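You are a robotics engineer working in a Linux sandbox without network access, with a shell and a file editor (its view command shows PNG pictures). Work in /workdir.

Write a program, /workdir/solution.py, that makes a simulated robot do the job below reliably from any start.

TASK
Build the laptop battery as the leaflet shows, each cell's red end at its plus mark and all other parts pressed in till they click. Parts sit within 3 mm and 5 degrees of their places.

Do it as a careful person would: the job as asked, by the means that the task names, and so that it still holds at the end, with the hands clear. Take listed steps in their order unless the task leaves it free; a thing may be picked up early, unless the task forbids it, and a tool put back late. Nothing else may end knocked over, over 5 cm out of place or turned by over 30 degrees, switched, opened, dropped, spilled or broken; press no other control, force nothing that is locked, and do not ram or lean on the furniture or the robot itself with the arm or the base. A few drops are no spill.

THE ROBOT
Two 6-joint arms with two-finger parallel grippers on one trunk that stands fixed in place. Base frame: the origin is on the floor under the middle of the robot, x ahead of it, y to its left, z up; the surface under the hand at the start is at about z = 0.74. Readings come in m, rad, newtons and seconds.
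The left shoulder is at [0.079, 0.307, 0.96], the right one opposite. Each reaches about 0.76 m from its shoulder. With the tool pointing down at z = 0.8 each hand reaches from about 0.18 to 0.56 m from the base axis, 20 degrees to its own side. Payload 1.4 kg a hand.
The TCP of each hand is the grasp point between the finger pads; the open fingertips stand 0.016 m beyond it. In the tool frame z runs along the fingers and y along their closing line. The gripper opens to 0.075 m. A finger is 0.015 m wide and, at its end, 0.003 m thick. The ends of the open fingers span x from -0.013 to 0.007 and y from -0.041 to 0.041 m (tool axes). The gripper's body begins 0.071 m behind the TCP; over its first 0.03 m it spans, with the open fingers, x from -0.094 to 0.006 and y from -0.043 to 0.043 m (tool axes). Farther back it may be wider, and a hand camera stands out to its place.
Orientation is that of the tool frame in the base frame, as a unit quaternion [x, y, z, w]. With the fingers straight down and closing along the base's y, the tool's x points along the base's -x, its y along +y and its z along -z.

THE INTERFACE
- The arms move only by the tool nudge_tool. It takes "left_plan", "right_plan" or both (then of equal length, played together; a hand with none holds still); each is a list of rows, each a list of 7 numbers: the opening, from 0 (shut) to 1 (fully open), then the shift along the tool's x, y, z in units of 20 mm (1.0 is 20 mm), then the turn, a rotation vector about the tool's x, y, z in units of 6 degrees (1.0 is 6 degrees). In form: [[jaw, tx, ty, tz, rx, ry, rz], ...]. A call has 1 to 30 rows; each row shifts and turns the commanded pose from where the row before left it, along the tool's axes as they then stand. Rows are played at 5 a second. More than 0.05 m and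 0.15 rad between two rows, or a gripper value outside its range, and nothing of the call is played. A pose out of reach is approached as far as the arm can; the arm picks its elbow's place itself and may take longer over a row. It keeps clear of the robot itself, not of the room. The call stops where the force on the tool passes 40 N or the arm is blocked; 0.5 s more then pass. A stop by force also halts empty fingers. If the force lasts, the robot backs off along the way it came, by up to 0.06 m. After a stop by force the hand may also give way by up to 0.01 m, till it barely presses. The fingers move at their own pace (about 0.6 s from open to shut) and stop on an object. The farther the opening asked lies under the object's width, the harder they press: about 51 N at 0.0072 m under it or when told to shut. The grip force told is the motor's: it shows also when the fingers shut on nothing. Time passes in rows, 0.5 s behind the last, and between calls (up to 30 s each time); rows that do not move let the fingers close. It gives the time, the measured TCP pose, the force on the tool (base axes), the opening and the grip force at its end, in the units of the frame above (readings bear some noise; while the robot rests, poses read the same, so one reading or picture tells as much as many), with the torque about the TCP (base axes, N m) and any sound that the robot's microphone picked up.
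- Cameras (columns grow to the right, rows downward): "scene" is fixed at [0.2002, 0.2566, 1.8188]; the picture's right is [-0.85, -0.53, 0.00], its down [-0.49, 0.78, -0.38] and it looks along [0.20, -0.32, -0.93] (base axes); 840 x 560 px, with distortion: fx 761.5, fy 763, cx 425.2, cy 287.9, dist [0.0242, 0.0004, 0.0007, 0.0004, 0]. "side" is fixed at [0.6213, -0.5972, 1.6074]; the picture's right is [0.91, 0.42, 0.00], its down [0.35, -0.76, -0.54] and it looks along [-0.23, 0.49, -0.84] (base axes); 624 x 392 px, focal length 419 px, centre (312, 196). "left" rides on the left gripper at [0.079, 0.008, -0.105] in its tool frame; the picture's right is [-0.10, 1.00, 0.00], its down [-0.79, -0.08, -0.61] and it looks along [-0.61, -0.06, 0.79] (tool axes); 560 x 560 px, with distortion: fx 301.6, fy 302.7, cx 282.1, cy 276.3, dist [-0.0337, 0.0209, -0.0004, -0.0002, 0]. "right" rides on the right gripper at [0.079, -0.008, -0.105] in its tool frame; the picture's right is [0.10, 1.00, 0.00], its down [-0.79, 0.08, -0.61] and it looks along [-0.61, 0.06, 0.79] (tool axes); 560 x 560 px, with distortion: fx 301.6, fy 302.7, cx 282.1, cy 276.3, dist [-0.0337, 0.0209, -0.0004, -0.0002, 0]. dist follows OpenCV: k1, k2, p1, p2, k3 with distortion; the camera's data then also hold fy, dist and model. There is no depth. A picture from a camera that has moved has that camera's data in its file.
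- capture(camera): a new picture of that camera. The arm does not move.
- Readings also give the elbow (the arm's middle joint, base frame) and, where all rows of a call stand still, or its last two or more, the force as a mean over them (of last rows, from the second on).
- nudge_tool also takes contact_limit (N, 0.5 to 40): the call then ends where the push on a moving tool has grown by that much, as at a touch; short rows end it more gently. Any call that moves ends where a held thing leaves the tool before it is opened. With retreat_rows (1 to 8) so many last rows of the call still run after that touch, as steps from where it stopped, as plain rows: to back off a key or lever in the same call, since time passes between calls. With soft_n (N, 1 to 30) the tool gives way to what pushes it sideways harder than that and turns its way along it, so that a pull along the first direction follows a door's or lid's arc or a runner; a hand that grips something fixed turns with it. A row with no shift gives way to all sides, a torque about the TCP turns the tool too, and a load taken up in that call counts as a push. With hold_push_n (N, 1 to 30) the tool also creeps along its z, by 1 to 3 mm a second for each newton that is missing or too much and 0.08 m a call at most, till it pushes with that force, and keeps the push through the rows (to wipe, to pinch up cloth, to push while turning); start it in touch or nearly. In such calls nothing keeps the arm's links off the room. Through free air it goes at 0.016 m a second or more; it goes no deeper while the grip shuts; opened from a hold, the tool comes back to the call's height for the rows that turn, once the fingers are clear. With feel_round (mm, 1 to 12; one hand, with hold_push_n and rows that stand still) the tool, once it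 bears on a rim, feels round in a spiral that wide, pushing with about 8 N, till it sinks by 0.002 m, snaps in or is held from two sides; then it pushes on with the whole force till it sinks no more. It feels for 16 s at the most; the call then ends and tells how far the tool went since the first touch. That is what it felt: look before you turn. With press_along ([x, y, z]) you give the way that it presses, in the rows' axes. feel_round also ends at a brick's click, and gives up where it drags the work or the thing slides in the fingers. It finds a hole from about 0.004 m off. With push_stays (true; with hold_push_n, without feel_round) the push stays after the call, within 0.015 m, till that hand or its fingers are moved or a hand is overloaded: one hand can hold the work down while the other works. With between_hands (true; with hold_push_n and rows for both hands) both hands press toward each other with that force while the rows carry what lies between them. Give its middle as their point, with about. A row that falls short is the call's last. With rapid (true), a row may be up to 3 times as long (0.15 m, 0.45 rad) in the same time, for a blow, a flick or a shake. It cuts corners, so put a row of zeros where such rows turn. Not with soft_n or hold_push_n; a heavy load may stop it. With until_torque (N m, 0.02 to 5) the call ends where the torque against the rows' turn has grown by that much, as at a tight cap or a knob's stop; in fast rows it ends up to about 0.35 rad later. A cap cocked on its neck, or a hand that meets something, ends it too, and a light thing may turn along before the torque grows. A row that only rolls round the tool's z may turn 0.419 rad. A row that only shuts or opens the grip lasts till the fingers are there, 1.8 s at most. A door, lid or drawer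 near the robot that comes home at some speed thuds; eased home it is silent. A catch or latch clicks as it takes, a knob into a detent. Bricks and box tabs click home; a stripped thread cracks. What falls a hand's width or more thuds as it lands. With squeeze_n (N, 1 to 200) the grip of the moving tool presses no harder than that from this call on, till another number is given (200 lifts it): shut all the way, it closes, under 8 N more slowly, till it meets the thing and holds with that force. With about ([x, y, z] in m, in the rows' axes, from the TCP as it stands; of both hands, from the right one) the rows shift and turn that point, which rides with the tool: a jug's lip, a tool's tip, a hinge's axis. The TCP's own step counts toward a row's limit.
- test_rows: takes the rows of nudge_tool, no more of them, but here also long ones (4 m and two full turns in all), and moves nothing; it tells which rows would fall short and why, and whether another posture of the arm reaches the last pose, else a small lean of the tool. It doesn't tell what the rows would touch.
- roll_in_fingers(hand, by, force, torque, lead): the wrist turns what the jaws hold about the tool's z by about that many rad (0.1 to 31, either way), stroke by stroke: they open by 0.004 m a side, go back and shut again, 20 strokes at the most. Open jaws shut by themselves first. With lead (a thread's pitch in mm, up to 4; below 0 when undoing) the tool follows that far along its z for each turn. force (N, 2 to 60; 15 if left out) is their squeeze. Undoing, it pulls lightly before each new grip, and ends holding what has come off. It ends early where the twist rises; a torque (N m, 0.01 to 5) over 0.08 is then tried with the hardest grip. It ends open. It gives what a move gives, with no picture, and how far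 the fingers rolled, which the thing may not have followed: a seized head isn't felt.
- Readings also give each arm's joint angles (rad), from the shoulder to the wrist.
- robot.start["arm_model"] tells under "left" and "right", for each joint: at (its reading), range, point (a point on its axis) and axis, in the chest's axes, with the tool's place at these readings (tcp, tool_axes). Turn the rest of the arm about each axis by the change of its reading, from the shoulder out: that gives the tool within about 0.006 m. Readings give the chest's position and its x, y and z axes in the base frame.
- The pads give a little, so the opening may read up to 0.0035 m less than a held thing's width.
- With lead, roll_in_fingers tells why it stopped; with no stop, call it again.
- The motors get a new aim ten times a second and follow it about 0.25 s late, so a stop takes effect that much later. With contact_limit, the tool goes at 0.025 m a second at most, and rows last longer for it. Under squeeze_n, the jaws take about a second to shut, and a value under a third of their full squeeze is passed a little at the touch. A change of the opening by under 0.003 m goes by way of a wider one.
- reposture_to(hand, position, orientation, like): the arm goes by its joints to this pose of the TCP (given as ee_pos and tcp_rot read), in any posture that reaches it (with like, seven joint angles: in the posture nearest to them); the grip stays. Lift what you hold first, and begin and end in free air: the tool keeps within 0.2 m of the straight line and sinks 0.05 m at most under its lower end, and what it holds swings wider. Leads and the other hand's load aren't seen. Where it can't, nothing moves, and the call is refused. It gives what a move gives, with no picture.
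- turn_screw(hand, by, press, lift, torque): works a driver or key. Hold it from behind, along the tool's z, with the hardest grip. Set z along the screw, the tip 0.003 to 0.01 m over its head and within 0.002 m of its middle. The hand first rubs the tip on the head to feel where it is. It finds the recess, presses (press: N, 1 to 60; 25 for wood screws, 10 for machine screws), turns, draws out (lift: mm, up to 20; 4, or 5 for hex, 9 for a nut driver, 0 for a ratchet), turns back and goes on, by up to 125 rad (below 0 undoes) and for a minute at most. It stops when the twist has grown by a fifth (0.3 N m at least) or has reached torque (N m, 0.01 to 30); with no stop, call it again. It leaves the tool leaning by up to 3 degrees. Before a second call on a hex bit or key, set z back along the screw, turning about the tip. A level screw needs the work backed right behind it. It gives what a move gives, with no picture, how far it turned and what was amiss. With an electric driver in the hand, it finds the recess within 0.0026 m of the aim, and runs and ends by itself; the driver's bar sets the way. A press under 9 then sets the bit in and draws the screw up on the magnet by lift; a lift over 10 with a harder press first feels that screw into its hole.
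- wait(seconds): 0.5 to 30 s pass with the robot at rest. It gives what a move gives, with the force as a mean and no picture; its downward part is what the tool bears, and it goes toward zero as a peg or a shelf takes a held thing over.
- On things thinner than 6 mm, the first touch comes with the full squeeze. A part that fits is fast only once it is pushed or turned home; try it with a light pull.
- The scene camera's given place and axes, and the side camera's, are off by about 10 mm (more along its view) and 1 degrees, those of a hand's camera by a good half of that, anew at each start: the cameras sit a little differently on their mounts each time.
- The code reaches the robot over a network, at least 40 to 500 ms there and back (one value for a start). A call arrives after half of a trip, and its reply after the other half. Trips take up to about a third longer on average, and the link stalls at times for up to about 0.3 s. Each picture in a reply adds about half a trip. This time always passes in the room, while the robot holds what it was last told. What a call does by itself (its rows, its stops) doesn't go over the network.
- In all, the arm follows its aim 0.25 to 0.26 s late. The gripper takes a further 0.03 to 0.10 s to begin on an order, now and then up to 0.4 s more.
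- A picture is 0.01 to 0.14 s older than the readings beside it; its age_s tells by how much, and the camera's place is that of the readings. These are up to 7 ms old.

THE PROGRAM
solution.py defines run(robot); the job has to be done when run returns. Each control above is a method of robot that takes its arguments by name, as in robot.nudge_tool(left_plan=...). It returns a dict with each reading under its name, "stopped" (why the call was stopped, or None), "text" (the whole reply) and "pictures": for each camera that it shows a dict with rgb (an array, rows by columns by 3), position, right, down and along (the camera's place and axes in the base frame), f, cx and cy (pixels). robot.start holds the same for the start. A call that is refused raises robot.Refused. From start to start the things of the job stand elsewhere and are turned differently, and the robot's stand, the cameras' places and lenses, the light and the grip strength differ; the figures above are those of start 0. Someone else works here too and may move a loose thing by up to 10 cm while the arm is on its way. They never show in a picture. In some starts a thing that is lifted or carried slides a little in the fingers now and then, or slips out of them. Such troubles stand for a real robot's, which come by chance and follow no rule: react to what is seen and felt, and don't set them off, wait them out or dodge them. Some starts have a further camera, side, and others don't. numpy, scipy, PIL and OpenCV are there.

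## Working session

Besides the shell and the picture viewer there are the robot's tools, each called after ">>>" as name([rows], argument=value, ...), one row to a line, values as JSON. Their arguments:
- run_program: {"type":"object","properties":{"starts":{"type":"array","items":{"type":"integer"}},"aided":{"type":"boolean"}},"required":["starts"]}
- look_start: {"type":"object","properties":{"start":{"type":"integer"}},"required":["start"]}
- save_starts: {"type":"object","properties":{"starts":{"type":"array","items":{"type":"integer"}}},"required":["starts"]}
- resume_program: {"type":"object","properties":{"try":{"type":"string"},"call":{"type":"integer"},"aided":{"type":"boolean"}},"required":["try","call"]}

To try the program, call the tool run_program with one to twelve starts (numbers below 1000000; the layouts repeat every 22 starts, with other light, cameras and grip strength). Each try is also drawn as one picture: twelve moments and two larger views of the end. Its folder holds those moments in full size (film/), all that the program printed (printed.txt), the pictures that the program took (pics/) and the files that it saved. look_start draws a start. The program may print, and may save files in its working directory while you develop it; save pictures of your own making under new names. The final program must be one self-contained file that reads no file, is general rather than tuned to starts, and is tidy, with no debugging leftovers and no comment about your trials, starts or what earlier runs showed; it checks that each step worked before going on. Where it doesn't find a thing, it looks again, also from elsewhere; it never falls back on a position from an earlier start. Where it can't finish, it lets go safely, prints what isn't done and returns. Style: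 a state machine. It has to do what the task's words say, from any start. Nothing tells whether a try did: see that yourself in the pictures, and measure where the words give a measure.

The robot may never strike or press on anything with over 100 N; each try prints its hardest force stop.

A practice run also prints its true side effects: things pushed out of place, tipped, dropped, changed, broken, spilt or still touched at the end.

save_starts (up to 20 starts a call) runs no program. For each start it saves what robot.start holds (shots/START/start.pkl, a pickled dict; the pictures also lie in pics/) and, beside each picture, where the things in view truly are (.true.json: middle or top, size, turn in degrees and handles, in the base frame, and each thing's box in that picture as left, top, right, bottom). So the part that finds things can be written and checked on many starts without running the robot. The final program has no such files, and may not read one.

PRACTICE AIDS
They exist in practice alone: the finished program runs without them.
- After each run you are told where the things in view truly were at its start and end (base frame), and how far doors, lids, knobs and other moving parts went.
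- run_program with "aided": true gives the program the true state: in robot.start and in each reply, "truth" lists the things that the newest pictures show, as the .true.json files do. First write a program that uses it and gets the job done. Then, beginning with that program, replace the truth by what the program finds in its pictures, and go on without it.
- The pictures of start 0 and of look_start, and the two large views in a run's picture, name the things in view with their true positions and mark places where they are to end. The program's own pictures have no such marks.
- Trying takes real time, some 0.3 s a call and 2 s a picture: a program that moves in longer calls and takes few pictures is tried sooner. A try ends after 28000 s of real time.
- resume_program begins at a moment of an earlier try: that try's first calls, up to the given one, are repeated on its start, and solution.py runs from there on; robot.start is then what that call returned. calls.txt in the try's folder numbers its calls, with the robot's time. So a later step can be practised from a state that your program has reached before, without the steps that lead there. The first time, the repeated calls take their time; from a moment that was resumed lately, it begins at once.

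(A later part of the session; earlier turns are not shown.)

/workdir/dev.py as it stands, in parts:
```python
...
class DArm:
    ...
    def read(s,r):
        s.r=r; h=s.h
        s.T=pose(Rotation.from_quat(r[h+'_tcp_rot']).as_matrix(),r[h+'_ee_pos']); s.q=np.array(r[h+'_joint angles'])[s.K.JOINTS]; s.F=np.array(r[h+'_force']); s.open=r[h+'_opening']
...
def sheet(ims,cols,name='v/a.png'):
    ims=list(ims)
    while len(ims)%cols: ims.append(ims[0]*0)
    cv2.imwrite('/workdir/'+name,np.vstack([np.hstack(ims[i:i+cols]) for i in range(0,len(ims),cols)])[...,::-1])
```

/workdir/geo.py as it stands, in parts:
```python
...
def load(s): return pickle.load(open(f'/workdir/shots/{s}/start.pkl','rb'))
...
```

```bash
cd /workdir; cat src/d_grip.py src/e_parts.py src/f_see.py dev.py
```

```text
# ---------------------------------------------------------------- the gripper in its own camera

TIP = 16 * MM
FULL_OPENING = 0.075
FINGER_Z = np.array([-62.0, -50.0, -38.0, -11.2, -8.0, 6.0, 12.0, 16.0]) * MM
FINGER_THICK = np.array([27.0, 25.0, 18.6, 7.44, 6.87, 4.4, 3.34, 2.63]) * MM
FINGER_BACK = np.array([-60.0, -52.0, -43.4, -25.1, -22.9, -13.0, -7.1, -3.9]) * MM
FINGER_FRONT = 7 * MM


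def finger_section(z):
    return np.interp(z, FINGER_Z, FINGER_THICK), np.interp(z, FINGER_Z, FINGER_BACK)


def finger_outline(opening):
    """Points on the fingers' outlines (tool frame), the outlines' directions, and the way out of the finger."""
    points, ways, outs = [], [], []
    z = np.linspace(15 * MM, -37 * MM, 40)
    thick, back = finger_section(z)
    for s in (-1, 1):
        lines = [(np.c_[FINGER_FRONT + 0 * z, s * (opening / 2 + thick), z], (0, s, 0)),
                 (np.c_[back, s * opening / 2 + 0 * z, z], (0, -s, 0)),
                 (np.array([[FINGER_FRONT, s * (opening / 2 + t), TIP] for t in np.linspace(0.8, 2, 12) * MM]), (0, 0, 1))]
        for line, out in lines:
            points.append(line)
            ways.append(unit(np.gradient(line, axis=0)))
            outs.append(np.tile(out, (len(line), 1)))
    return np.vstack(points), np.vstack(ways), np.vstack(outs)


def fit_mount(views, mount, opening):
    """The camera's true pose in the tool frame, from the fingers' outline in pictures with one opening."""
    view, tone = views[0], np.mean([v.tone.mean(2) for v in views], 0)
    points, ways, outs = finger_outline(opening)
    x, prior = np.zeros(6), np.diag(1 / np.array([0.006] * 3 + [0.01] * 3) ** 2)

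    def place(x):
        return pose(rot(x[3:]) @ mount[:3, :3], mount[:3, 3] + x[:3])

    def pixels(x, P):
        return view.pixels(apply(inv(place(x)), P))

    for turn, reach in enumerate((50, 8, 4, 2, 2)):
        uv = pixels(x, points)
        along = unit(pixels(x, points + 1e-4 * ways) - uv)
        normal = np.c_[-along[:, 1], along[:, 0]]
        normal *= np.sign(((pixels(x, points + 1e-4 * outs) - uv) * normal).sum(1))[:, None]
        J = np.stack([((pixels(x + 1e-5 * e, points) - uv) * normal).sum(1) / 1e-5 for e in np.eye(6)], 1)
        shifts = np.arange(-reach - 1, reach + 1.01, 0.25)
        at = (uv[:, None] + shifts[:, None] * normal[:, None]).astype(np.float32)
        profile = cv2.remap(tone, at[..., 0], at[..., 1], cv2.INTER_CUBIC)
        dark = np.percentile(cv2.remap(tone, *(uv - 3 * normal).astype(np.float32).T[:, :, None], cv2.INTER_LINEAR), 20)
        rise = (profile[:, 8:] - profile[:, :-8]) * np.clip((dark + 3.0 - profile[:, :-8]) / 1.5, 0, 1)
        if turn == 0:
            grid = np.mgrid[-18:18.1:1.0, -13:13.1:0.8, -20:20.1:1.25].reshape(3, -1) * MM
            soft = cv2.GaussianBlur(np.clip(rise, 0, 2), (0, 1), 5)
            moved = ((view.pixels(apply(inv(mount), points[::2, None] - grid.T)) - uv[::2, None]) * normal[::2, None]).sum(2)
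            index = np.clip(np.round((moved + reach) * 4).astype(int), 0, soft.shape[1] - 1)
            x[:3] = grid[:, np.take_along_axis(soft[::2], index, 1).sum(0).argmax()]
            continue
        shift, good, step = shifts[4:-4][rise.argmax(1)], rise.max(1) > 0.6, np.zeros(6)
        for _ in range(8):
            weight = good / (1 + ((shift - J @ step) / (reach / 5)) ** 2)
            step = np.linalg.solve((J.T * weight) @ J + prior, J.T @ (weight * shift) - prior @ x)
        x += step
    return place(x), float((good & (abs(shift - J @ step) < 0.8)).mean())


def gripper_mask(view, mount, opening):
    """The pixels that the fingers and the gripper's body cover."""
    mask, to_camera = np.zeros((view.height, view.width), np.uint8), inv(mount)
    hulls = [np.array([[x, y, z] for x in (-0.07, 0.008) for y in (-0.07, -0.02, 0.02, 0.07) for z in (-0.06, -0.1)])]
    for s in (-1, 1):
        rings = [[[x, s * (opening / 2 + y), z] for x in (back, FINGER_FRONT) for y in (0, thick)]
                 for z, thick, back in zip(FINGER_Z, FINGER_THICK, FINGER_BACK)]
        hulls += [np.array(a + b) for a, b in zip(rings, rings[1:])]
    for hull in hulls:
        uv = np.clip(view.pixels(apply(to_camera, hull)), -2000, 2000)
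        cv2.fillConvexPoly(mask, cv2.convexHull(np.round(uv).astype(np.int32)), 1)
    return cv2.dilate(mask, np.ones((5, 5), np.uint8)) > 0


# ---------------------------------------------------------------- the kit

def tray_shape():
    """The tray in its jig. Origin: between the cell rows on the tray's floor; x to the back, y to the left."""
    solids = [("jig", -33.55, 43.55, -145.9, 145.9, -4.0, -3.65), ("tray", -22.75, 32.8, -135, 135, -3.65, -0.05),
              ("rim", -22.75, -20.5, -112.1, 112.1, 0, 8.15), ("rim", 30.5, 32.8, -112.1, 112.1, 0, 8.15),
              ("rim", 20.5, 22.6, -109.85, 109.85, 0, 8.15),
              ("jig", -29.3, -25.2, -60.8, 60.8, -3.65, 0.6), ("jig", 35.2, 39.3, -60.8, 60.8, -3.65, 0.6)]
    for y in (-71, 0, 71):
        solids += [("rim", -1.36, 1.36, y - 32.3, y + 32.3, 0, 8.05)]
        for x in (-11, 11):
            solids += [("plus", x - 6.25, x + 6.25, y - 22.4, y - 18.8, -0.05, 0),
                       ("plus", x - 1.8, x + 1.8, y - 26.85, y - 14.35, -0.05, 0),
                       ("minus", x - 1.8, x + 1.8, y + 15.55, y + 25.65, -0.05, 0)]
    for s in (-1, 1):
        solids += [("rim", -20.5, 30.5, s * 109.85, s * 112.1, 0, 8.15), ("jig", -7.5, 17.5, s * 137.25, s * 141.7, -3.65, 0.6)]
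    return Shape(solids, spacing=2.0)


TRAY = tray_shape()


# ---------------------------------------------------------------- finding things

TABLE_Z = 0.74
TRAY_FLOOR = 7.5 * MM
AREA = (0.10, 0.86, -0.52, 0.56)


def area_grid(cell):
    xs, ys = np.arange(AREA[0], AREA[1], cell), np.arange(AREA[2], AREA[3], cell)
    return np.stack(np.meshgrid(xs, ys, indexing="ij"), -1)


def from_above(view, grid, z, image=None):
    """The picture laid on the level z, and where it shows that level."""
    C = apply(inv(view.T), np.concatenate([grid, np.full(grid.shape[:-1] + (1,), z)], -1))
    uv = view.pixels(C).astype(np.float32)
    ok = (C[..., 2] > 0.03) & (abs(C[..., :2]).max(-1) < 1.1 * C[..., 2]) & view.clear(uv)
    return cv2.remap(view.tone if image is None else image, uv[..., 0], uv[..., 1], cv2.INTER_LINEAR), ok


def find_tray(view):
    """The tray's likeliest pose in a picture, and the share of its edges that match there."""
    cell, z = 2.5 * MM, TABLE_Z + TRAY_FLOOR
    grid = area_grid(cell)
    top, ok = from_above(view, grid, z, cv2.GaussianBlur(view.tone, (0, 0), 0.8))
    top[~ok] = np.sqrt(COLOURS["mat"])
    span = np.arange(-62, 63) * cell
    eye = np.array([0.0, 0.0, 5.0])
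    spots = np.stack(np.meshgrid(span, span, [0.0], indexing="ij"), -1).reshape(-1, 3)
    depth, solid, _ = TRAY.cast(eye, spots - eye)
    drawn = np.sqrt(np.where(np.isfinite(depth)[:, None], TRAY.colours[solid], COLOURS["mat"])).astype(np.float32)
    drawn = cv2.GaussianBlur(drawn.reshape(125, 125, 3), (0, 0), 0.8)
    inner = (abs(spots - (0.005, 0, 0)) <= (0.046, 0.154, 1)).all(1).reshape(125, 125).astype(np.float32)

    def contrast(image):
        return image - cv2.GaussianBlur(image, (0, 0), 5)

    top, drawn = contrast(top), contrast(drawn) * inner[..., None]
    energy, scored = (top ** 2).sum(2), []
    for degrees in range(0, 180, 4):
        turn = cv2.getRotationMatrix2D((62, 62), degrees, 1)
        pattern, window = cv2.warpAffine(drawn, turn, (125, 125)), cv2.warpAffine(inner, turn, (125, 125))
        score = cv2.matchTemplate(top, pattern, cv2.TM_CCORR) / np.sqrt(cv2.matchTemplate(energy, window, cv2.TM_CCORR) + 500)
        i, j = np.unravel_index(score.argmax(), score.shape)
        scored.append((score[i, j], degrees, grid[i + 62, j + 62]))
    _, degrees, at = max(scored, key=lambda s: s[0])
    fits = []
    for flip in (0, math.pi):
        R = rot_z(math.radians(degrees) + flip)
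        T = pose(R, np.r_[at, z] + (R[:, 0] * -0.01 if flip else 0))
        for _ in range(2):
            T = fit_motion(view, [(TRAY, T)], [], T, [0.005, 0.005, 0.005, 0.01, 0.01, 0.05], [6, 3, 2])[0] @ T
        share = fit_motion(view, [(TRAY, T)], [], T, [0.001] * 3 + [0.003] * 3, [2])[1]
        fits.append((share, T))
    share, T = max(fits, key=lambda f: f[0])
    return T, share
for _f in ("a_base","b_cam","c_track","d_grip","e_parts","f_see"): exec(open("/workdir/src/%s.py"%_f).read())
import pickle
np.set_printoptions(precision=4,suppress=True,linewidth=160)
DOWN=np.diag([-1.,1,-1])
def tool(p,yaw=0,pitch=0,lean=0):
    return pose(rot_z(np.radians(yaw))@rot([0,np.radians(-pitch),0])@rot([np.radians(lean),0,0])@DOWN,p)
class DArm:
    def __init__(s,robot,h,log):
        st=robot.start; s.robot=robot; s.h=h; s.log=log
        s.K=Kinematics(st['arm_model'][h],pose(np.array(st['chest axes']).T,st['chest position']))
        s.read(st); s.cmd=s.T.copy(); s.jaw=1.
    def read(s,r):
        s.r=r; h=s.h
        s.T=pose(Rotation.from_quat(r[h+'_tcp_rot']).as_matrix(),r[h+'_ee_pos']); s.q=np.array(r[h+'_joint angles'])[s.K.JOINTS]; s.F=np.array(r[h+'_force']); s.open=r[h+'_opening']
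    def play(s,poses,jaw=None,**o):
        if jaw is not None: s.jaw=jaw
        for i in range(0,len(poses),30):
            rows=[]
            for T in poses[i:i+30]:
                D=inv(s.cmd)@T; rows.append([float(x) for x in (s.jaw,*(D[:3,3]/0.02),*(rotvec(D[:3,:3])/np.radians(6)))]); s.cmd=T
            r=s.robot.nudge_tool(**{s.h+'_plan':rows},**o); s.read(r)
            s.log.append(dict(kind='move',h=s.h,cmd=s.cmd.copy(),r=r))
            if r['stopped']: print('STOP',r['stopped']); break
        return r
    def goto(s,T,jaw=None,step=0.03,**o):
        q1,room=s.K.inverse(T)
        if room<0.02: print('unreachable',T[:3,3],q1,room); return None
        q0=s.K.inverse(s.cmd)[0]; d,a=gap(s.cmd,T); n=int(max(1,np.ceil(max(d/step,a/0.11,np.abs(q1-q0).max()/0.1))))
        return s.play([s.K.forward(q0+(q1-q0)*(i+1)/n) for i in range(n)],jaw,**o)
    def line(s,T,jaw=None,step=0.01,**o):
        d,a=gap(s.cmd,T); n=int(max(1,np.ceil(max(d/step,a/0.1))))
        return s.play([blend(s.cmd,T,(i+1)/n) for i in range(n)],jaw,**o)
    def cap(s,tag=''):
        r=s.robot.capture(camera=s.h); s.log.append(dict(kind='pic',h=s.h,tag=tag,pic=r['pictures'][s.h],cmd=s.cmd.copy(),r=s.r,truth=r.get('truth'))); return r['pictures'][s.h]
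NOM={'left':pose(rot([-0.4973,-0.548,1.6005]),[0.079,0.008,-0.1053]),'right':pose(rot([-0.5338,-0.4834,1.4137]),[0.079,-0.008,-0.1053])}
def overlay(v,bodies,scale=3,col=(255,255,0),gamma=0.6):
    im=cv2.resize((255*(v.rgb/255.)**gamma).astype(np.uint8),None,fx=scale,fy=scale,interpolation=cv2.INTER_CUBIC)
    for sh,T in bodies:
        X=apply(T,sh.edges(apply(inv(T),v.T[:3,3]))[0]); C=apply(inv(v.T),X); uv=v.pixels(C); k=np.nonzero(v.clear(uv)&(C[:,2]>0.02))[0]
        if len(k)==0: continue
        k=k[cast(v,bodies,C[k]/C[k,2:])[0]>C[k,2]-0.4*MM]
        for u in uv[k]: im[int((u[1]+.5)*scale),int((u[0]+.5)*scale)]=col
    return im
def sheet(ims,cols,name='v/a.png'):
    ims=list(ims)
    while len(ims)%cols: ims.append(ims[0]*0)
    cv2.imwrite('/workdir/'+name,np.vstack([np.hstack(ims[i:i+cols]) for i in range(0,len(ims),cols)])[...,::-1])
```

View /workdir/start0/pics/000_scene.png

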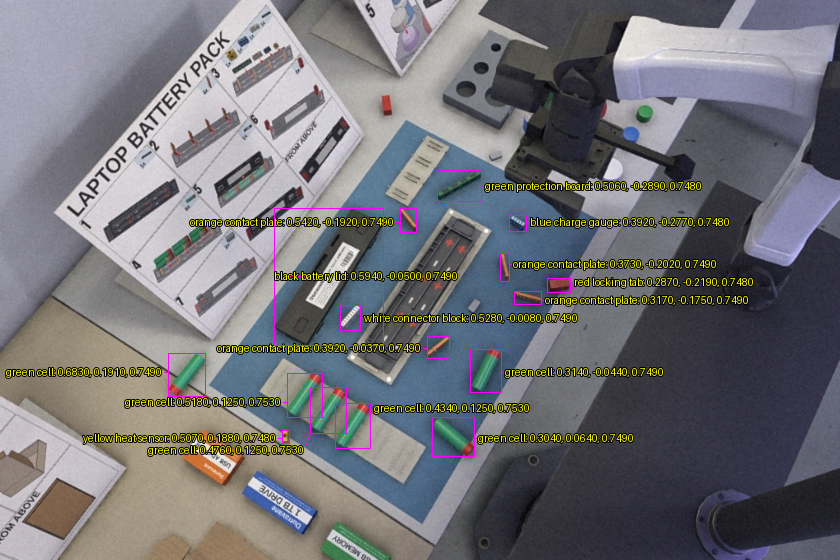

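```bash
cd /workdir; cat solution.py; cat t15.py; cat t14.py; cat peek.py; ls runs runs/006_start0 runs/007_start0 v
```

```text
exec(open('/workdir/dev.py').read())
def run(robot):
    log=[dict(kind='start',r=robot.start)]
    A=DArm(robot,'right',log)
    A.goto(tool([0.36,-0.2,0.87]))
    def meas():
        out=[]
        for s in (1,-1,1,-1):
            A.read(robot.nudge_tool(right_plan=[[1,0,s,0,0,0,s],[1,0,0,0,0,0,-s],[1,0,0,0,0,0,0]])) if 0 else None
            A.read(robot.nudge_tool(right_plan=[[1,0,s,0,0,0,0],[1,0,0,0,0,0,s],[1,0,0,0,0,0,0],[1,0,0,0,0,0,-s],[1,0,-s,0,0,0,0]]))
            out.append(np.r_[A.T[:3,3]*1000,np.degrees(rotvec(A.T[:3,:3]@DOWN.T))])
        return np.mean(out,0)
    m=meas()
    for d in (0.002,0.0035,0.007,0.013,-0.0255):
        for i in range(5): robot.nudge_tool(right_plan=[[1,0,d,0,0,0,0]]*30)
        n=meas(); print('shift',d,'want',round(d*150*20,1),(n-m).round(1)); m=n
    for d in (0.002,0.007,0.013,-0.022):
        for i in range(5): robot.nudge_tool(right_plan=[[1,0,0,0,0,0,d]]*30)
        n=meas(); print('turn',d,'want',round(d*150*6,1),(n-m).round(1)); m=n
    for i in range(10): robot.nudge_tool(right_plan=[[1,0,1,0,0,0,1],[1,0,0,0,0,0,-1],[1,0,-1,0,0,0,0]])
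    n=meas(); print('order (0 if shift first)',(n-m).round(1)); m=n
    for i in range(10): robot.nudge_tool(right_plan=[[1,0,1.5,0,0,0,0]]+[[1,0,-0.1,0,0,0,0]]*15)
    n=meas(); print('asym',(n-m).round(1)); m=n
    for i in range(10):
        robot.nudge_tool(right_plan=[[1,0,0,1.5,0,0,0]]); robot.nudge_tool(right_plan=[[1,0,0,-0.1,0,0,0]]*15)
    n=meas(); print('asym calls',(n-m).round(1)); m=n
exec(open('dev.py').read())
log=pickle.load(open('runs/005_start0/log.pkl','rb')); st=log[0]['r']
h='right'; K=Kinematics(st['arm_model'][h],pose(np.array(st['chest axes']).T,st['chest position']))
D=pickle.load(open('cal0.pkl','rb'))
def grav(q):
    F=K.frames(q); ms=[(1,1.2,(K.points[1]+K.points[2])/2),(2,1.0,(K.points[2]+K.points[3])/2),(3,0.45,K.points[4]),(5,0.9,apply(K.tool,[-0.04,0,-0.11]))]
    tau=np.zeros(6)
    for l,m,p in ms:
        for j in range(l+1): tau[j]+=np.cross(apply(F[l],p)-apply(F[j],K.points[j]),[0,0,-9.81*m])@(F[j][:3,:3]@K.axes[j])
    return tau
G=np.array([grav(d[0]) for d in D]); print(G[:4],G.std(0))
def states(w):
    s=np.zeros(6); out=[]; last=D[0][0]*0
    for d in D:
        s=np.clip(s+(d[0]-last)/w,-1,1); last=d[0]; out.append(s)
    return np.array(out)
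for name,ug,ub,ue in (('off',0,0,0),('+grav',1,0,0),('+backlash',1,1,0),('+ecc',1,1,1)):
  for w in ((0.003,) if not ub else (0.001,0.003,0.006)):
    S=states(w)
    def res(x,raw=False):
        r=[]
        for d,g,s in zip(D,G,S):
            T=twist(x[:6])@K.forward(d[0]+x[6:12]+ug*x[12:18]*g+ub*x[18:24]*s+ue*x[30:36]*(d[0]-K.at))@twist(x[24:30])
            r.append(np.r_[(T[:3,3]-d[2][:3,3])*1000,rotvec(T[:3,:3]@d[2][:3,:3].T)*300])
        if raw: return np.array(r)
        return np.r_[np.ravel(r),0.3*x/np.r_[.01,.01,.005,.001,.001,.01,[.02]*6,[.01]*6,[.005]*6,[.001]*3,[.005]*3,[0.02]*6]]
    s=least_squares(res,np.zeros(36),x_scale=0.01); r=res(s.x,True)
    print(name,w,'rms mm',r[:,:3].std(0).round(2),'deg',np.degrees(r[:,3:].std(0)/300).round(2)); print('    ',(s.x*1000).round(1).reshape(6,6).tolist()) if w==0.003 else 0
exec(open('dev.py').read())
log=pickle.load(open('runs/005_start0/log.pkl','rb')); st=log[0]['r']
h='right'; K=Kinematics(st['arm_model'][h],pose(np.array(st['chest axes']).T,st['chest position']))
pics=[e for e in log if e['kind']=='pic' and e['h']==h]
M,_=fit_mount([View(e['pic']) for e in pics[:20]],NOM[h],0.0749); print(M[:3,3]-NOM[h][:3,3])
Tt=pose(None,[0.452,-0.099,0.747]); out=[]; corr=pose(rot_z(np.radians(0.9)))
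prevq=None
for e in pics:
    v=View(e['pic']); Tr=v.told@inv(NOM[h]); v.T=pose(rot_z(0.015)@Tr[:3,:3],Tr[:3,3])@M; v.hidden=gripper_mask(v,M,0.0749); t=time.time()
    D,share,info=fit_motion(v,[(TRAY,Tt)],[],v.T,[.005]*3+[.02]*3,[14,6,3,2]); T=inv(D)@v.T@inv(M)
    q=K.inverse(Tr)[0]; qc=K.inverse(e['cmd'])[0]
    out.append((q,qc,T,share,e['tag'],Tr))
    if e['tag']=='tray' or len(out)%3==0: print(e['tag'],round(share,2),((T[:3,3]-Tr[:3,3])*1000).round(1),np.degrees(rotvec(T[:3,:3]@Tr[:3,:3].T)).round(1),((K.inverse(T)[0]-q)*1000).round(0),((qc-q)*1000).round(0),round(time.time()-t,2))
pickle.dump(out,open('cal0.pkl','wb'))
import json,glob,pickle,collections
for s in range(20):
    th={}
    for f in sorted(glob.glob(f'shots/{s}/pics/*.true.json')):
        for t in json.load(open(f))['things']:
            th[(t['name'],tuple(t['centre']))]=t
    d=pickle.load(open(f'shots/{s}/start.pkl','rb'))
    print('==',s,list(d['pictures']),d['left_ee_pos'],d['right_ee_pos'],d['chest position'], d['chest axes'][0])
    c=collections.defaultdict(list)
    for (n,p),t in th.items(): c[n].append((p,t['yaw'],t['tilt'], {k:v for k,v in t.items() if k not in ('name','centre','yaw','tilt','box','foot_top_z','size')}))
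    for n,v in c.items(): print('  ',n,' '.join('(%.3f %.3f %.3f|%d,%d)%s'%(*p,y,ti,e or '') for p,y,ti,e in v))
runs:
002_start1
004_start0
005_start0
006_start0
007_start0
008_start0

runs/006_start0:
calls.txt
film
film.png
log.pkl
pics
printed.txt
solution.py

runs/007_start0:
calls.txt
film
film.png
log.pkl
pics
printed.txt
solution.py

v:
a.png
m0.png
m1.png
```

```bash
cd /workdir; cat runs/006_start0/solution.py; cat runs/007_start0/solution.py; cat > t18.py <<'E'
exec(open('dev.py').read())
log=pickle.load(open('runs/006_start0/log.pkl','rb'))
pics=[e for e in log if e['kind']=='pic']
for i,e in enumerate(pics): print(i,e['h'],e['tag'],e['cmd'][:3,3])
sheet([cv2.resize((255*(e['pic']['rgb']/255.)**0.7).astype(np.uint8),(400,400),interpolation=cv2.INTER_AREA) for e in pics[12:32]],5)
E
OMP_NUM_THREADS=1 python3 t18.py
```

```text
exec(open('/workdir/dev.py').read())
def run(robot):
    log=[dict(kind='start',r=robot.start)]
    A=DArm(robot,'right',log); L=DArm(robot,'left',log)
    # fingers against the plain table
    for X,T in ((A,tool([0.36,-0.13,0.80],0,-35)),(L,tool([0.36,0.40,0.83],0,-35))):
        X.goto(shifted(T,[0,0,0.08])); X.goto(T)
        for j in (1,0.6,0.3,0.1,0,1):
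            X.play([X.cmd]*3,j); X.cap('finger')
    A.goto(tool([0.36,-0.13,0.84]))
    for name,x,y,yaws in (('plate',.373,-.202,(-40,10,60,120)),('gauge',.392,-.277,(-80,-4,86)),('board',.506,-.289,(-27,30,100)),('tab',.287,-.219,(-50,30,100)),('latch',.372,-.123,(-40,0,90)),('conn',.528,-.008,(0,50,100)),('lid',.594,-.05,(0,40,90)),('lid',.594,-.13,(-60,0,60,110))):
        for yaw in yaws:
            az=np.arctan2(y+0.3,x-0.06); ax=np.array([np.sin(az),-np.cos(az),0])
            for tilt in (0,10,20,30,40):
                T=pose(rot(ax*np.radians(tilt))@tool([0,0,0],yaw)[:3,:3],[x,y,0.795 if name!='lid' else 0.81]); T[:3,3]+=0.035*np.array([np.cos(np.radians(yaw)),np.sin(np.radians(yaw)),0])
                if A.K.solve(T)[1]>0.1:
                    A.goto(T); A.cap(name); break
    A.goto(tool([0.40,-0.25,0.90]))
    L.goto(tool([0.40,0.25,0.88]))
    for name,x,y,yaws in (('sensor',.507,.188,(-100,-55,0,35)),('cell',.476,.125,(-100,-50,0,50)),('cell',.304,.064,(-100,-30,30))):
        for yaw in yaws:
            az=np.arctan2(y-0.3,x-0.06); ax=np.array([np.sin(az),-np.cos(az),0])
            for tilt in (0,10,20,30,40):
                T=pose(rot(ax*np.radians(tilt))@tool([0,0,0],yaw)[:3,:3],[x,y,0.80]); T[:3,3]+=0.035*np.array([np.cos(np.radians(yaw)),np.sin(np.radians(yaw)),0])
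                if L.K.solve(T)[1]>0.1:
                    L.goto(T); L.cap(name); break
    # command noise
    L.goto(tool([0.36,0.2,0.85]))
    for i in range(8):
        r=L.play([L.cmd]*5); print(r['left_ee_pos'],r['left_force'],r['left_moment'])
    for i in range(16):
        r=L.play([shifted(L.cmd,[0,0.002,0])]+[shifted(L.cmd,[0,0.002,0])]*4); print(((np.array(r['left_ee_pos'])-L.cmd[:3,3])*1000).round(1),r['left_force'],r['left_moment'])
    pickle.dump(log,open('log.pkl','wb'))
exec(open('/workdir/dev.py').read())
def run(robot):
    log=[dict(kind='start',r=robot.start)]
    A=DArm(robot,'right',log)
    T0=tool([0.42,-0.2,0.85]); q0=A.K.inverse(T0)[0]; sg=np.array([1,1,-1,1,1,1])
    def rep(tag,n,rows,amp,hold,**o):
        es=[];fs=[]
        for i in range(n):
            A.play([A.K.forward(q0-sg*amp*1.6)]*2)
            A.play([A.K.forward(q0-sg*amp*(1-(k+1)/rows)) for k in range(rows)]+[T0]*hold,**o)
            es.append(np.r_[(A.T[:3,3]-T0[:3,3])*1000,(A.q-q0)*1000*sg]); fs.append(A.F)
        es=np.array(es); print(tag,'mean',es.mean(0).round(1),'sd',es.std(0).round(1),np.mean(fs,0).round(1),np.std(fs,0).round(1),A.r['clock'])
    A.goto(T0)
    rep('1 row',10,1,0.03,0)
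    rep('4 rows',10,4,0.03,0)
    rep('15 rows',10,15,0.03,0)
    rep('4 rows+hold',10,4,0.03,5)
    rep('4 rows climit',10,4,0.03,0,contact_limit=30)
    for i in range(10):
        A.play([A.K.forward(q0+sg*0.0005*(i+1))]); print(((A.T[:3,3]-T0[:3,3])*1000).round(1),A.F)
    for i in range(5):
        A.read(robot.wait(seconds=2)); print('wait',((A.T[:3,3]-T0[:3,3])*1000).round(1),A.F)
    # touch the table
    A.goto(tool([0.36,-0.33,0.80]),0); A.play([A.cmd]*3); A.cap()
    A.line(tool([0.36,-0.33,0.77]))
    for i in range(12):
        r=A.line(shifted(A.cmd,[0,0,-0.004])); print('down',A.cmd[2,3].round(4),A.T[:3,3],A.F,r['stopped'])
    A.cap('touch')
    A.line(tool([0.36,-0.33,0.79])); print(A.T[:3,3])
    r=A.line(tool([0.36,-0.33,0.72]),contact_limit=6); print(A.T[:3,3],A.F,r['stopped'],r['text'][:200])
    r=A.play([A.cmd]*3); print(A.T[:3,3],A.F)
    r=A.line(shifted(A.cmd,[0,0,0.04])); print('after up 40',A.T[:3,3],A.F)
    r=A.play([A.cmd]*15,hold_push_n=10); print('push',A.T[:3,3],A.F,r['stopped'],r['text'][:300])
    r=A.play([A.cmd]*3); print(A.T[:3,3],A.F)
    r=A.line(shifted(A.cmd,[0,0,0.04])); print('after up 40',A.T[:3,3],A.F)
    print(robot.test_rows(right_plan=[[0,0,0,-1,0,0,0]])['text'])
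    print(robot.test_rows(right_plan=[[0,-30,0,0,0,0,0]]))
    pickle.dump(log,open('log.pkl','wb'))
0 right finger [ 0.3008 -0.2551  0.9593]
1 right finger [ 0.3008 -0.2551  0.9593]
2 right finger [ 0.3008 -0.2551  0.9593]
3 right finger [ 0.3008 -0.2551  0.9593]
4 right finger [ 0.3008 -0.2551  0.9593]
5 right finger [ 0.3008 -0.2551  0.9593]
6 left finger [0.299  0.403  0.9569]
7 left finger [0.299  0.403  0.9569]
8 left finger [0.299  0.403  0.9569]
9 left finger [0.299  0.403  0.9569]
10 left finger [0.299  0.403  0.9569]
11 left finger [0.299  0.403  0.9569]
12 right plate [ 0.3998 -0.2245  0.795 ]
13 right plate [ 0.4075 -0.1959  0.795 ]
14 right plate [ 0.3905 -0.1717  0.795 ]
15 right plate [ 0.3555 -0.1717  0.795 ]
16 right gauge [ 0.3981 -0.3115  0.795 ]
17 right gauge [ 0.4269 -0.2794  0.795 ]
18 right gauge [ 0.3944 -0.2421  0.795 ]
19 right board [ 0.5372 -0.3049  0.795 ]
20 right board [ 0.5363 -0.2715  0.795 ]
21 right board [ 0.4999 -0.2545  0.795 ]
22 right tab [ 0.3095 -0.2458  0.795 ]
23 right tab [ 0.3173 -0.2015  0.795 ]
24 right tab [ 0.2809 -0.1845  0.795 ]
25 right latch [ 0.3988 -0.1455  0.795 ]
26 right latch [ 0.407 -0.123  0.795]
27 right latch [ 0.372 -0.088  0.795]
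28 right conn [ 0.563 -0.008  0.795]
29 right conn [0.5505 0.0188 0.795 ]
30 right conn [0.5219 0.0265 0.795 ]
31 right lid [ 0.629 -0.05   0.81 ]
32 right lid [ 0.6208 -0.0275  0.81  ]
33 right lid [ 0.594 -0.015  0.81 ]
34 right lid [ 0.6115 -0.1603  0.81  ]
35 right lid [ 0.629 -0.13   0.81 ]
36 right lid [ 0.6115 -0.0997  0.81  ]
37 right lid [ 0.582  -0.0971  0.81  ]
38 left sensor [0.5009 0.1535 0.8   ]
39 left sensor [0.5271 0.1593 0.8   ]
40 left sensor [0.542 0.188 0.8  ]
41 left sensor [0.5357 0.2081 0.8   ]
42 left cell [0.4699 0.0905 0.8   ]
43 left cell [0.4985 0.0982 0.8   ]
44 left cell [0.511 0.125 0.8  ]
45 left cell [0.4985 0.1518 0.8   ]
46 left cell [0.2979 0.0295 0.8   ]
47 left cell [0.3343 0.0465 0.8   ]
48 left cell [0.3343 0.0815 0.8   ]
```

View /workdir/v/a.png

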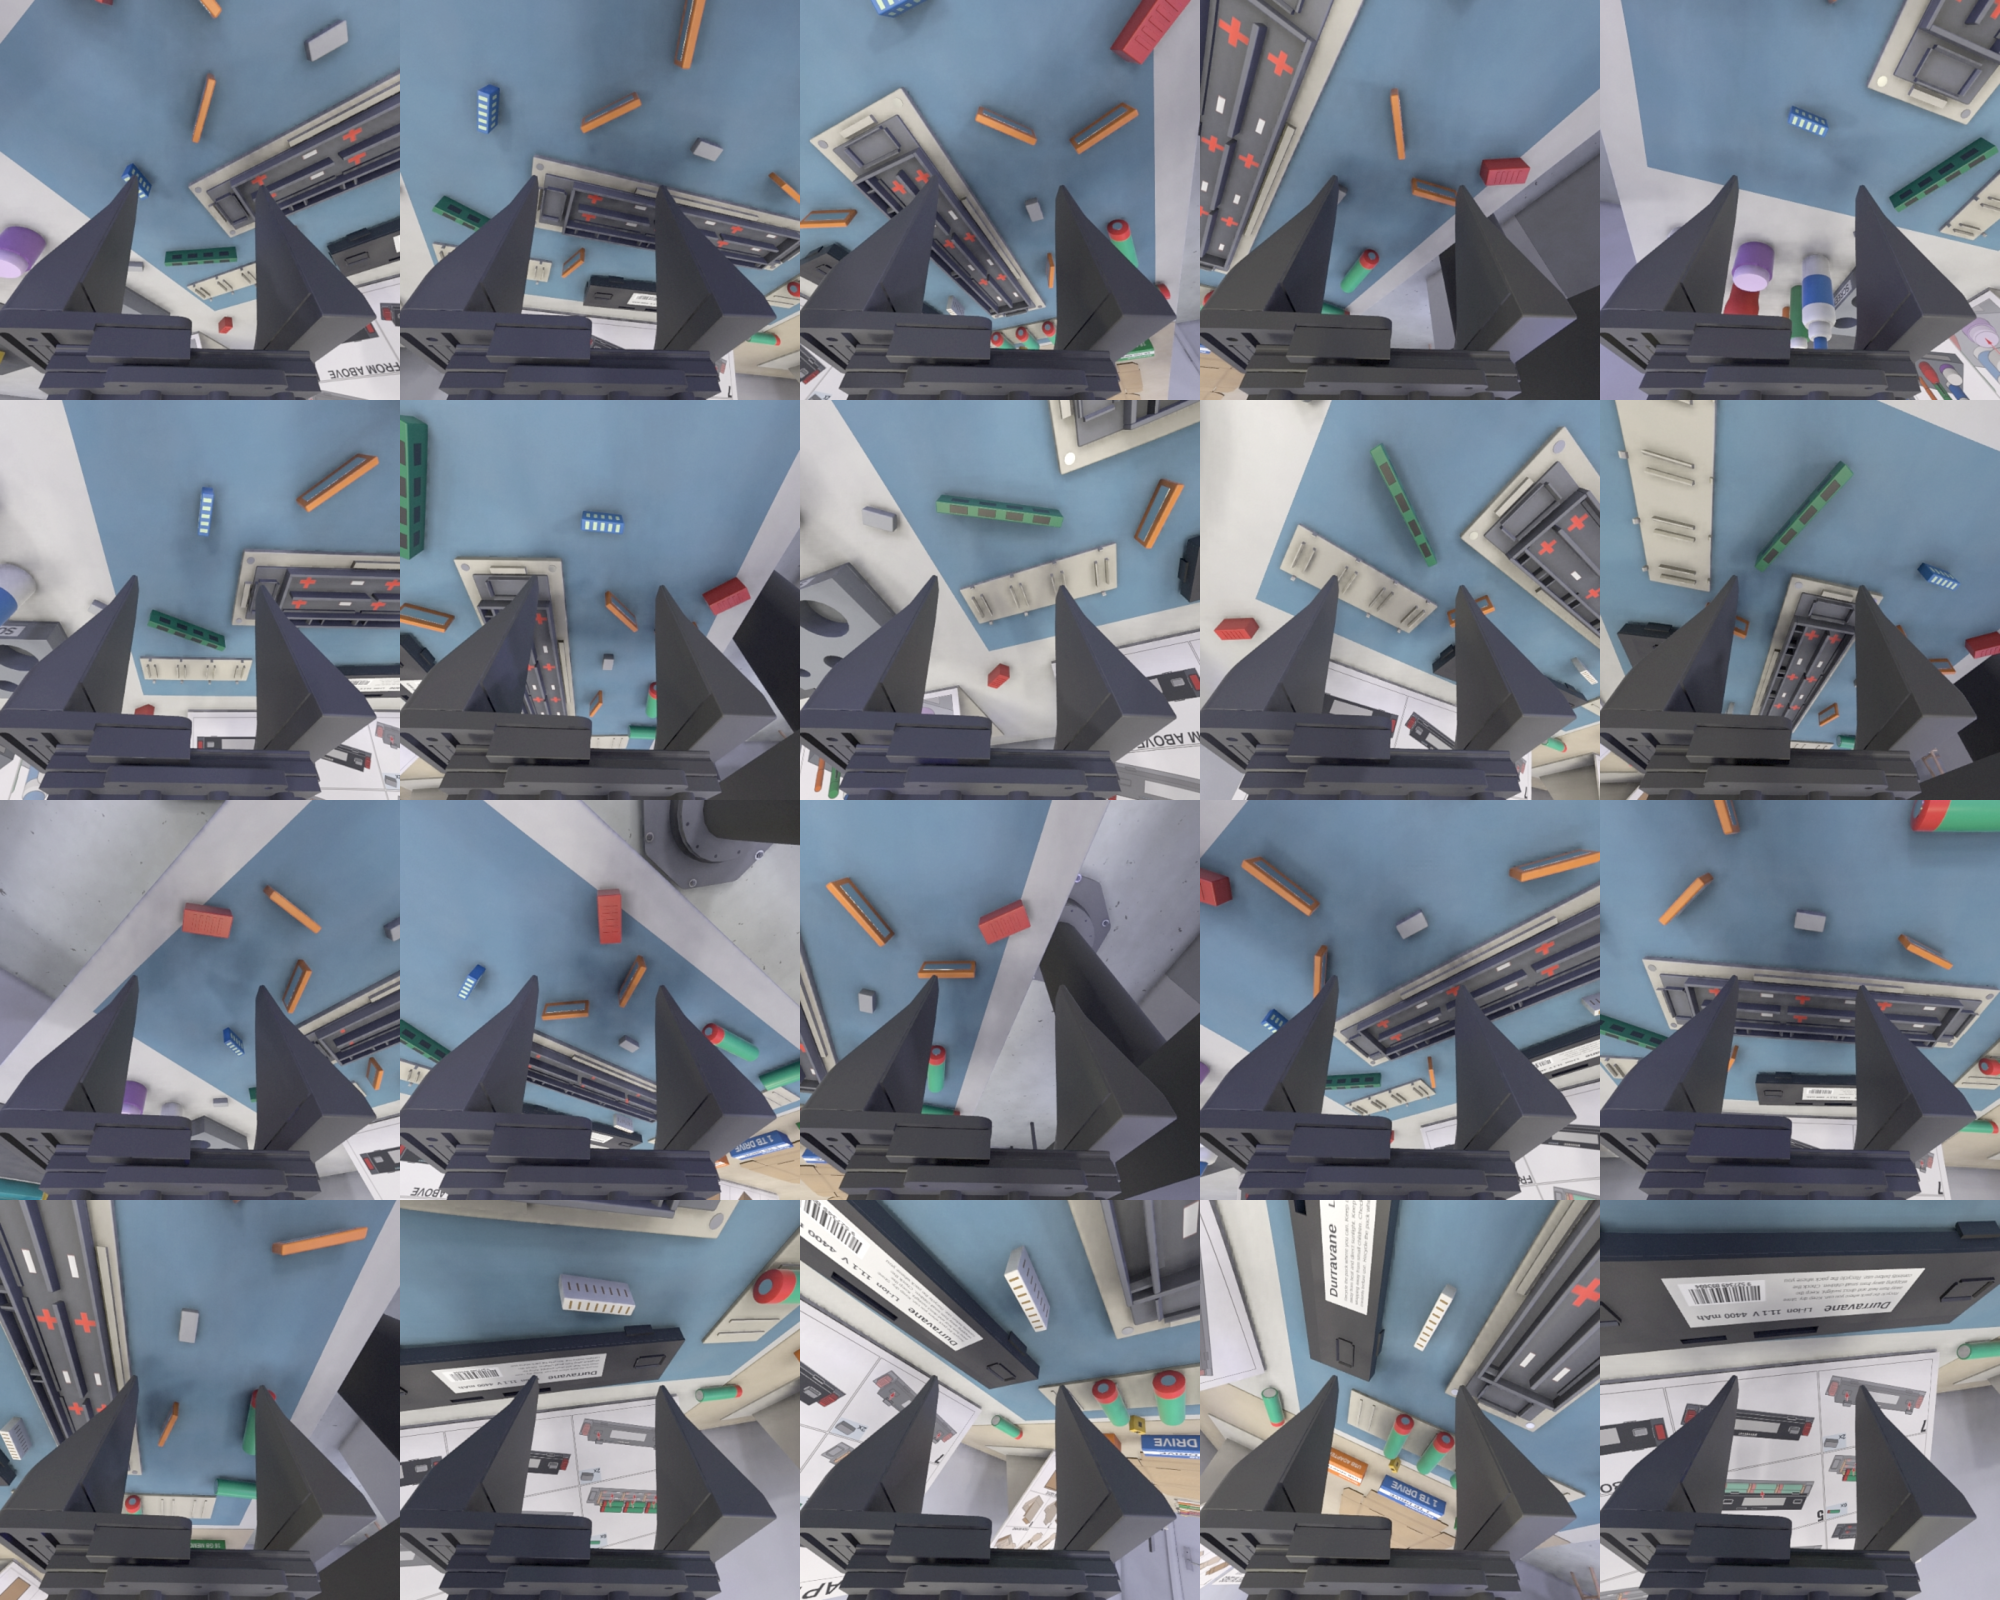

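```bash
cd /workdir; cat > t18.py <<'E'
exec(open('dev.py').read())
log=pickle.load(open('runs/006_start0/log.pkl','rb'))
pics=[e for e in log if e['kind']=='pic']
sheet([cv2.resize((255*(pics[i]['pic']['rgb'][:420]/255.)**0.45).astype(np.uint8),None,fx=1.7,fy=1.7,interpolation=cv2.INTER_CUBIC) for i in (31,33,34,35,36,37)],2)
E
OMP_NUM_THREADS=1 python3 t18.py
```

```text
(no output)
```

View /workdir/v/a.png

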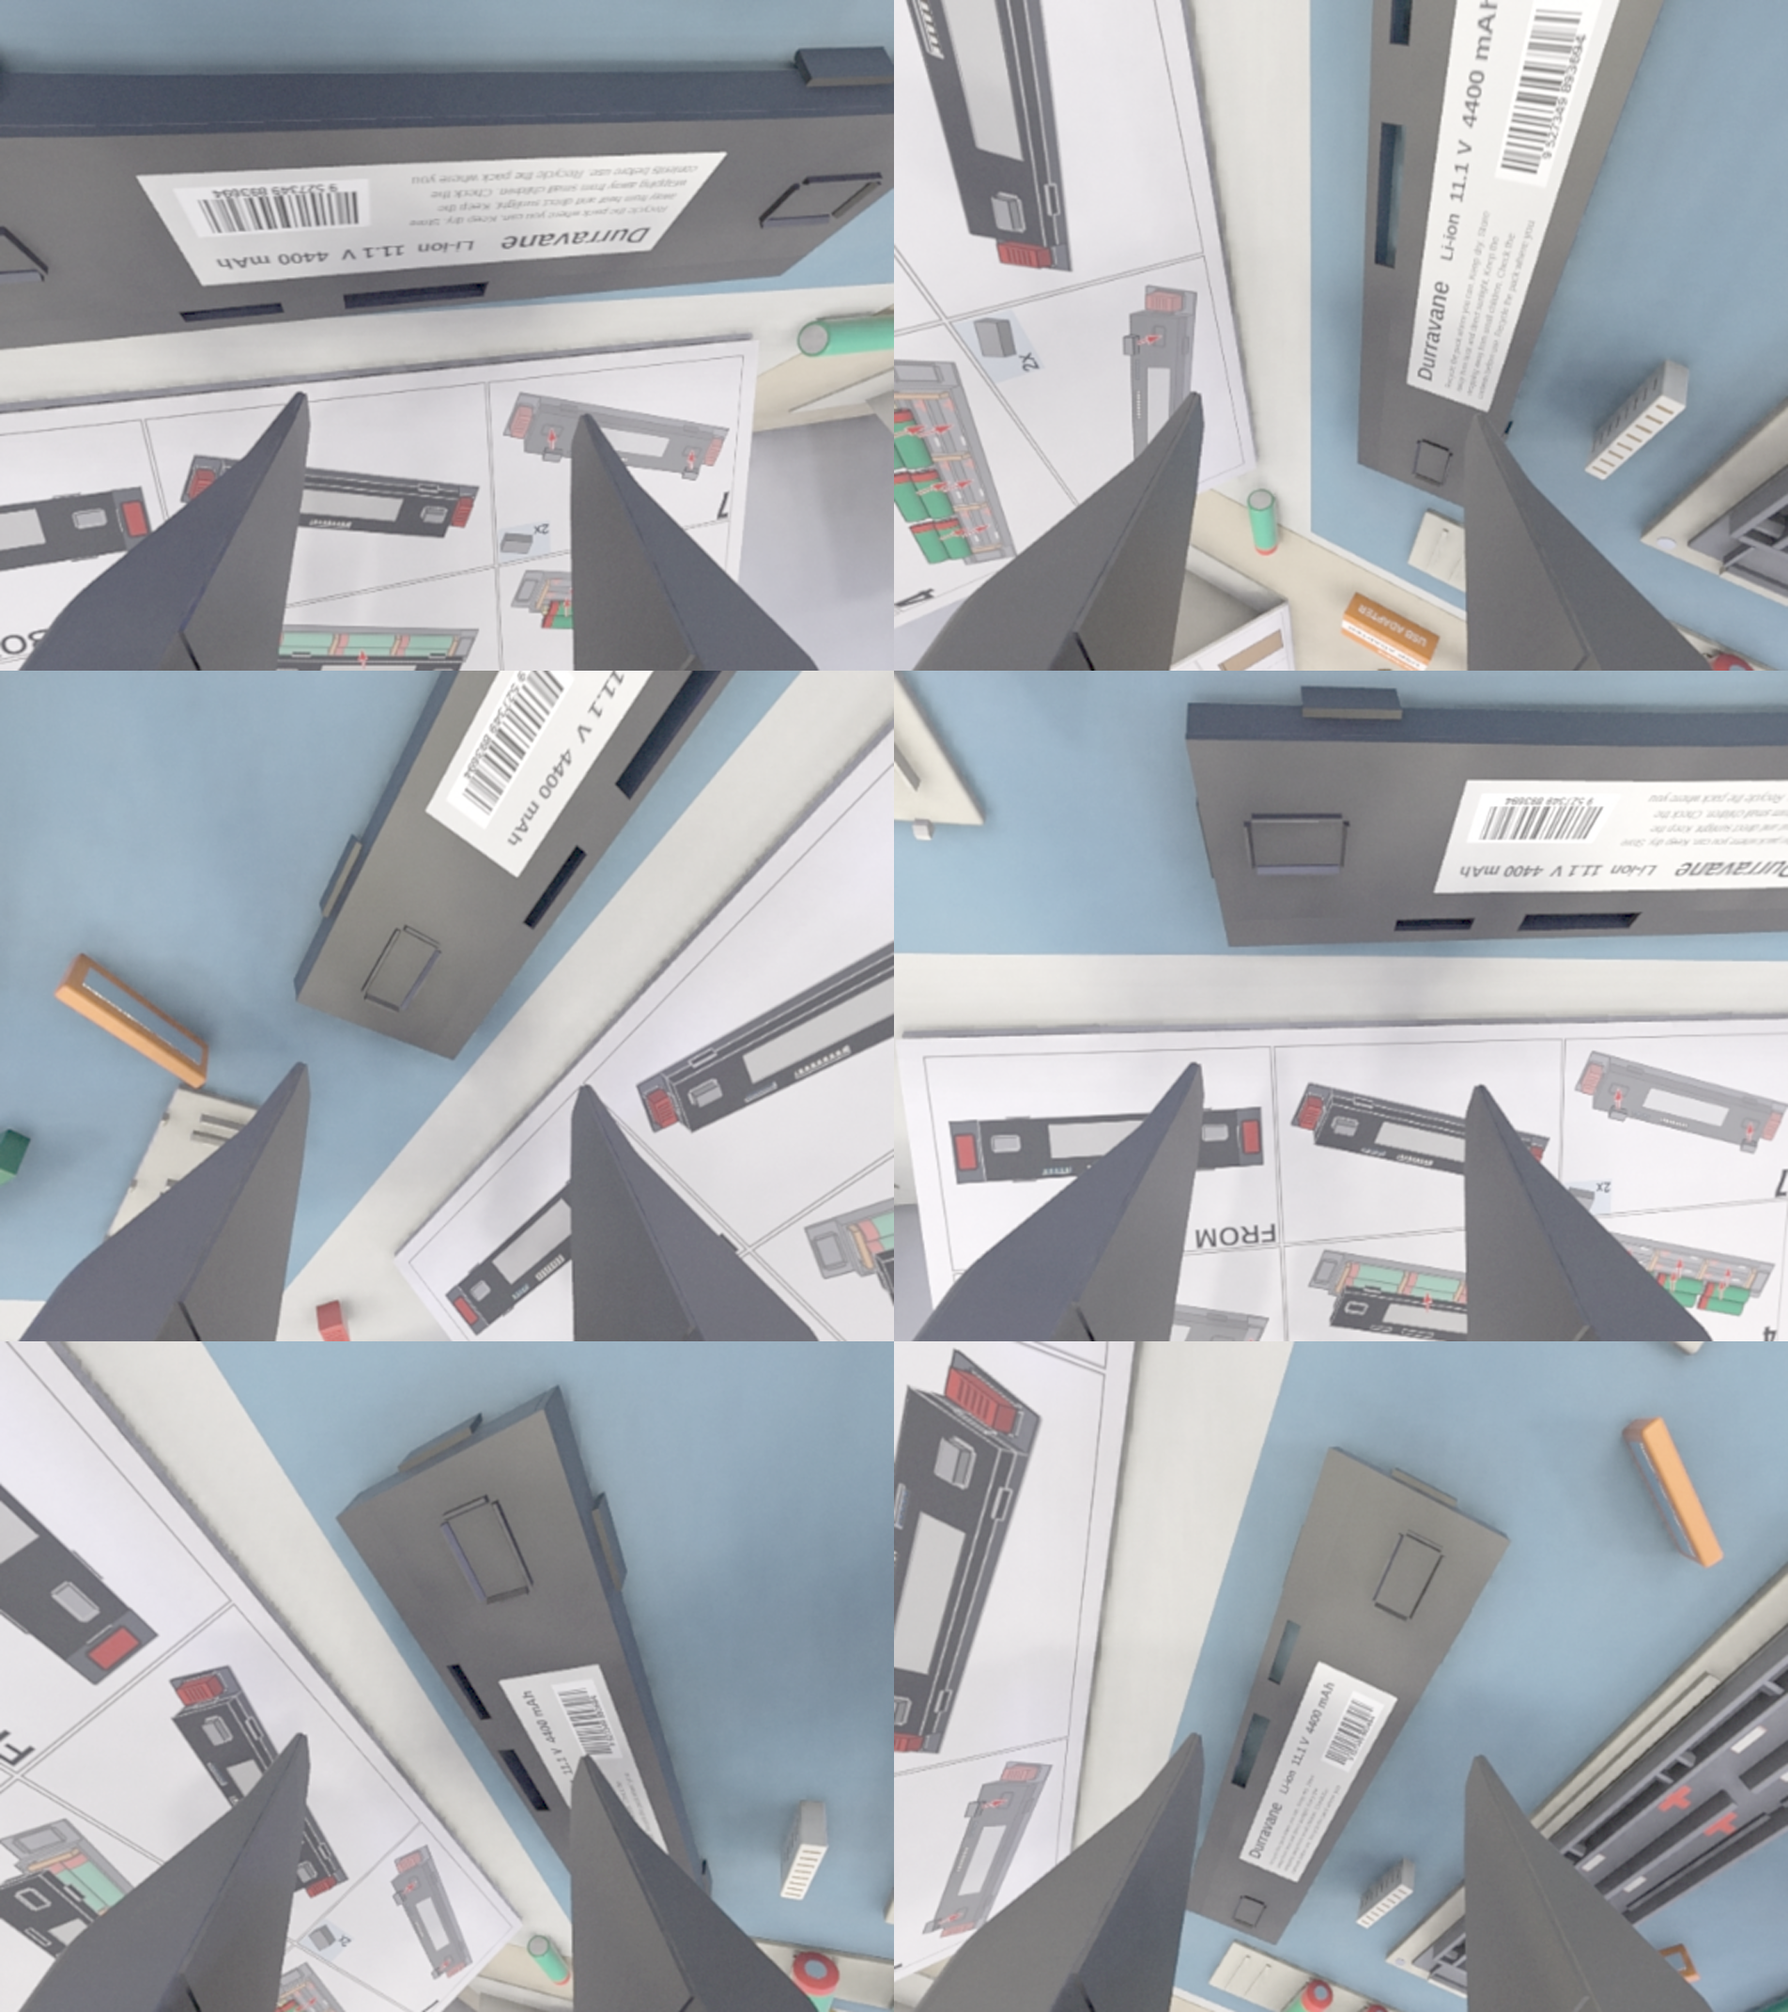

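```bash
cd /workdir; cat > t18.py <<'E'
exec(open('dev.py').read())
log=pickle.load(open('runs/006_start0/log.pkl','rb'))
pics=[e for e in log if e['kind']=='pic']
def crop(i,u,v,r=50):
    im=pics[i]['pic']['rgb']; im=cv2.getRectSubPix(im,(2*r,2*r),(u,v)); return cv2.resize((255*(im/255.)**0.7).astype(np.uint8),(400,400),interpolation=cv2.INTER_CUBIC)
k=1.4
L=[(13,610-400,112),(14,1005-800,125),(14,1105-800,128),(22,298,985-800),(17,335,482-400),(13,487-400,108),(16,208,120),(18,602-400,521-400),(19,200,111),(19,160,111),(12,200,30),(22,207,120),(23,210,117),(14,345,45),(12,327,40),(26,210,121),(28,197,93),(29,228,88),(30,235,118),(17,5,90)]
ims=[crop(i,u*k,v*k) for i,u,v in L]
sheet(ims,5)
sheet([cv2.resize((255*(pics[i]['pic']['rgb'][:300,100:460]/255.)**0.7).astype(np.uint8),None,fx=1.8,fy=1.8,interpolation=cv2.INTER_CUBIC) for i in (38,39,40,41,42,44,46,47,48)],3,'v/b.png')
E
OMP_NUM_THREADS=1 python3 t18.py
```

```text
(no output)
```

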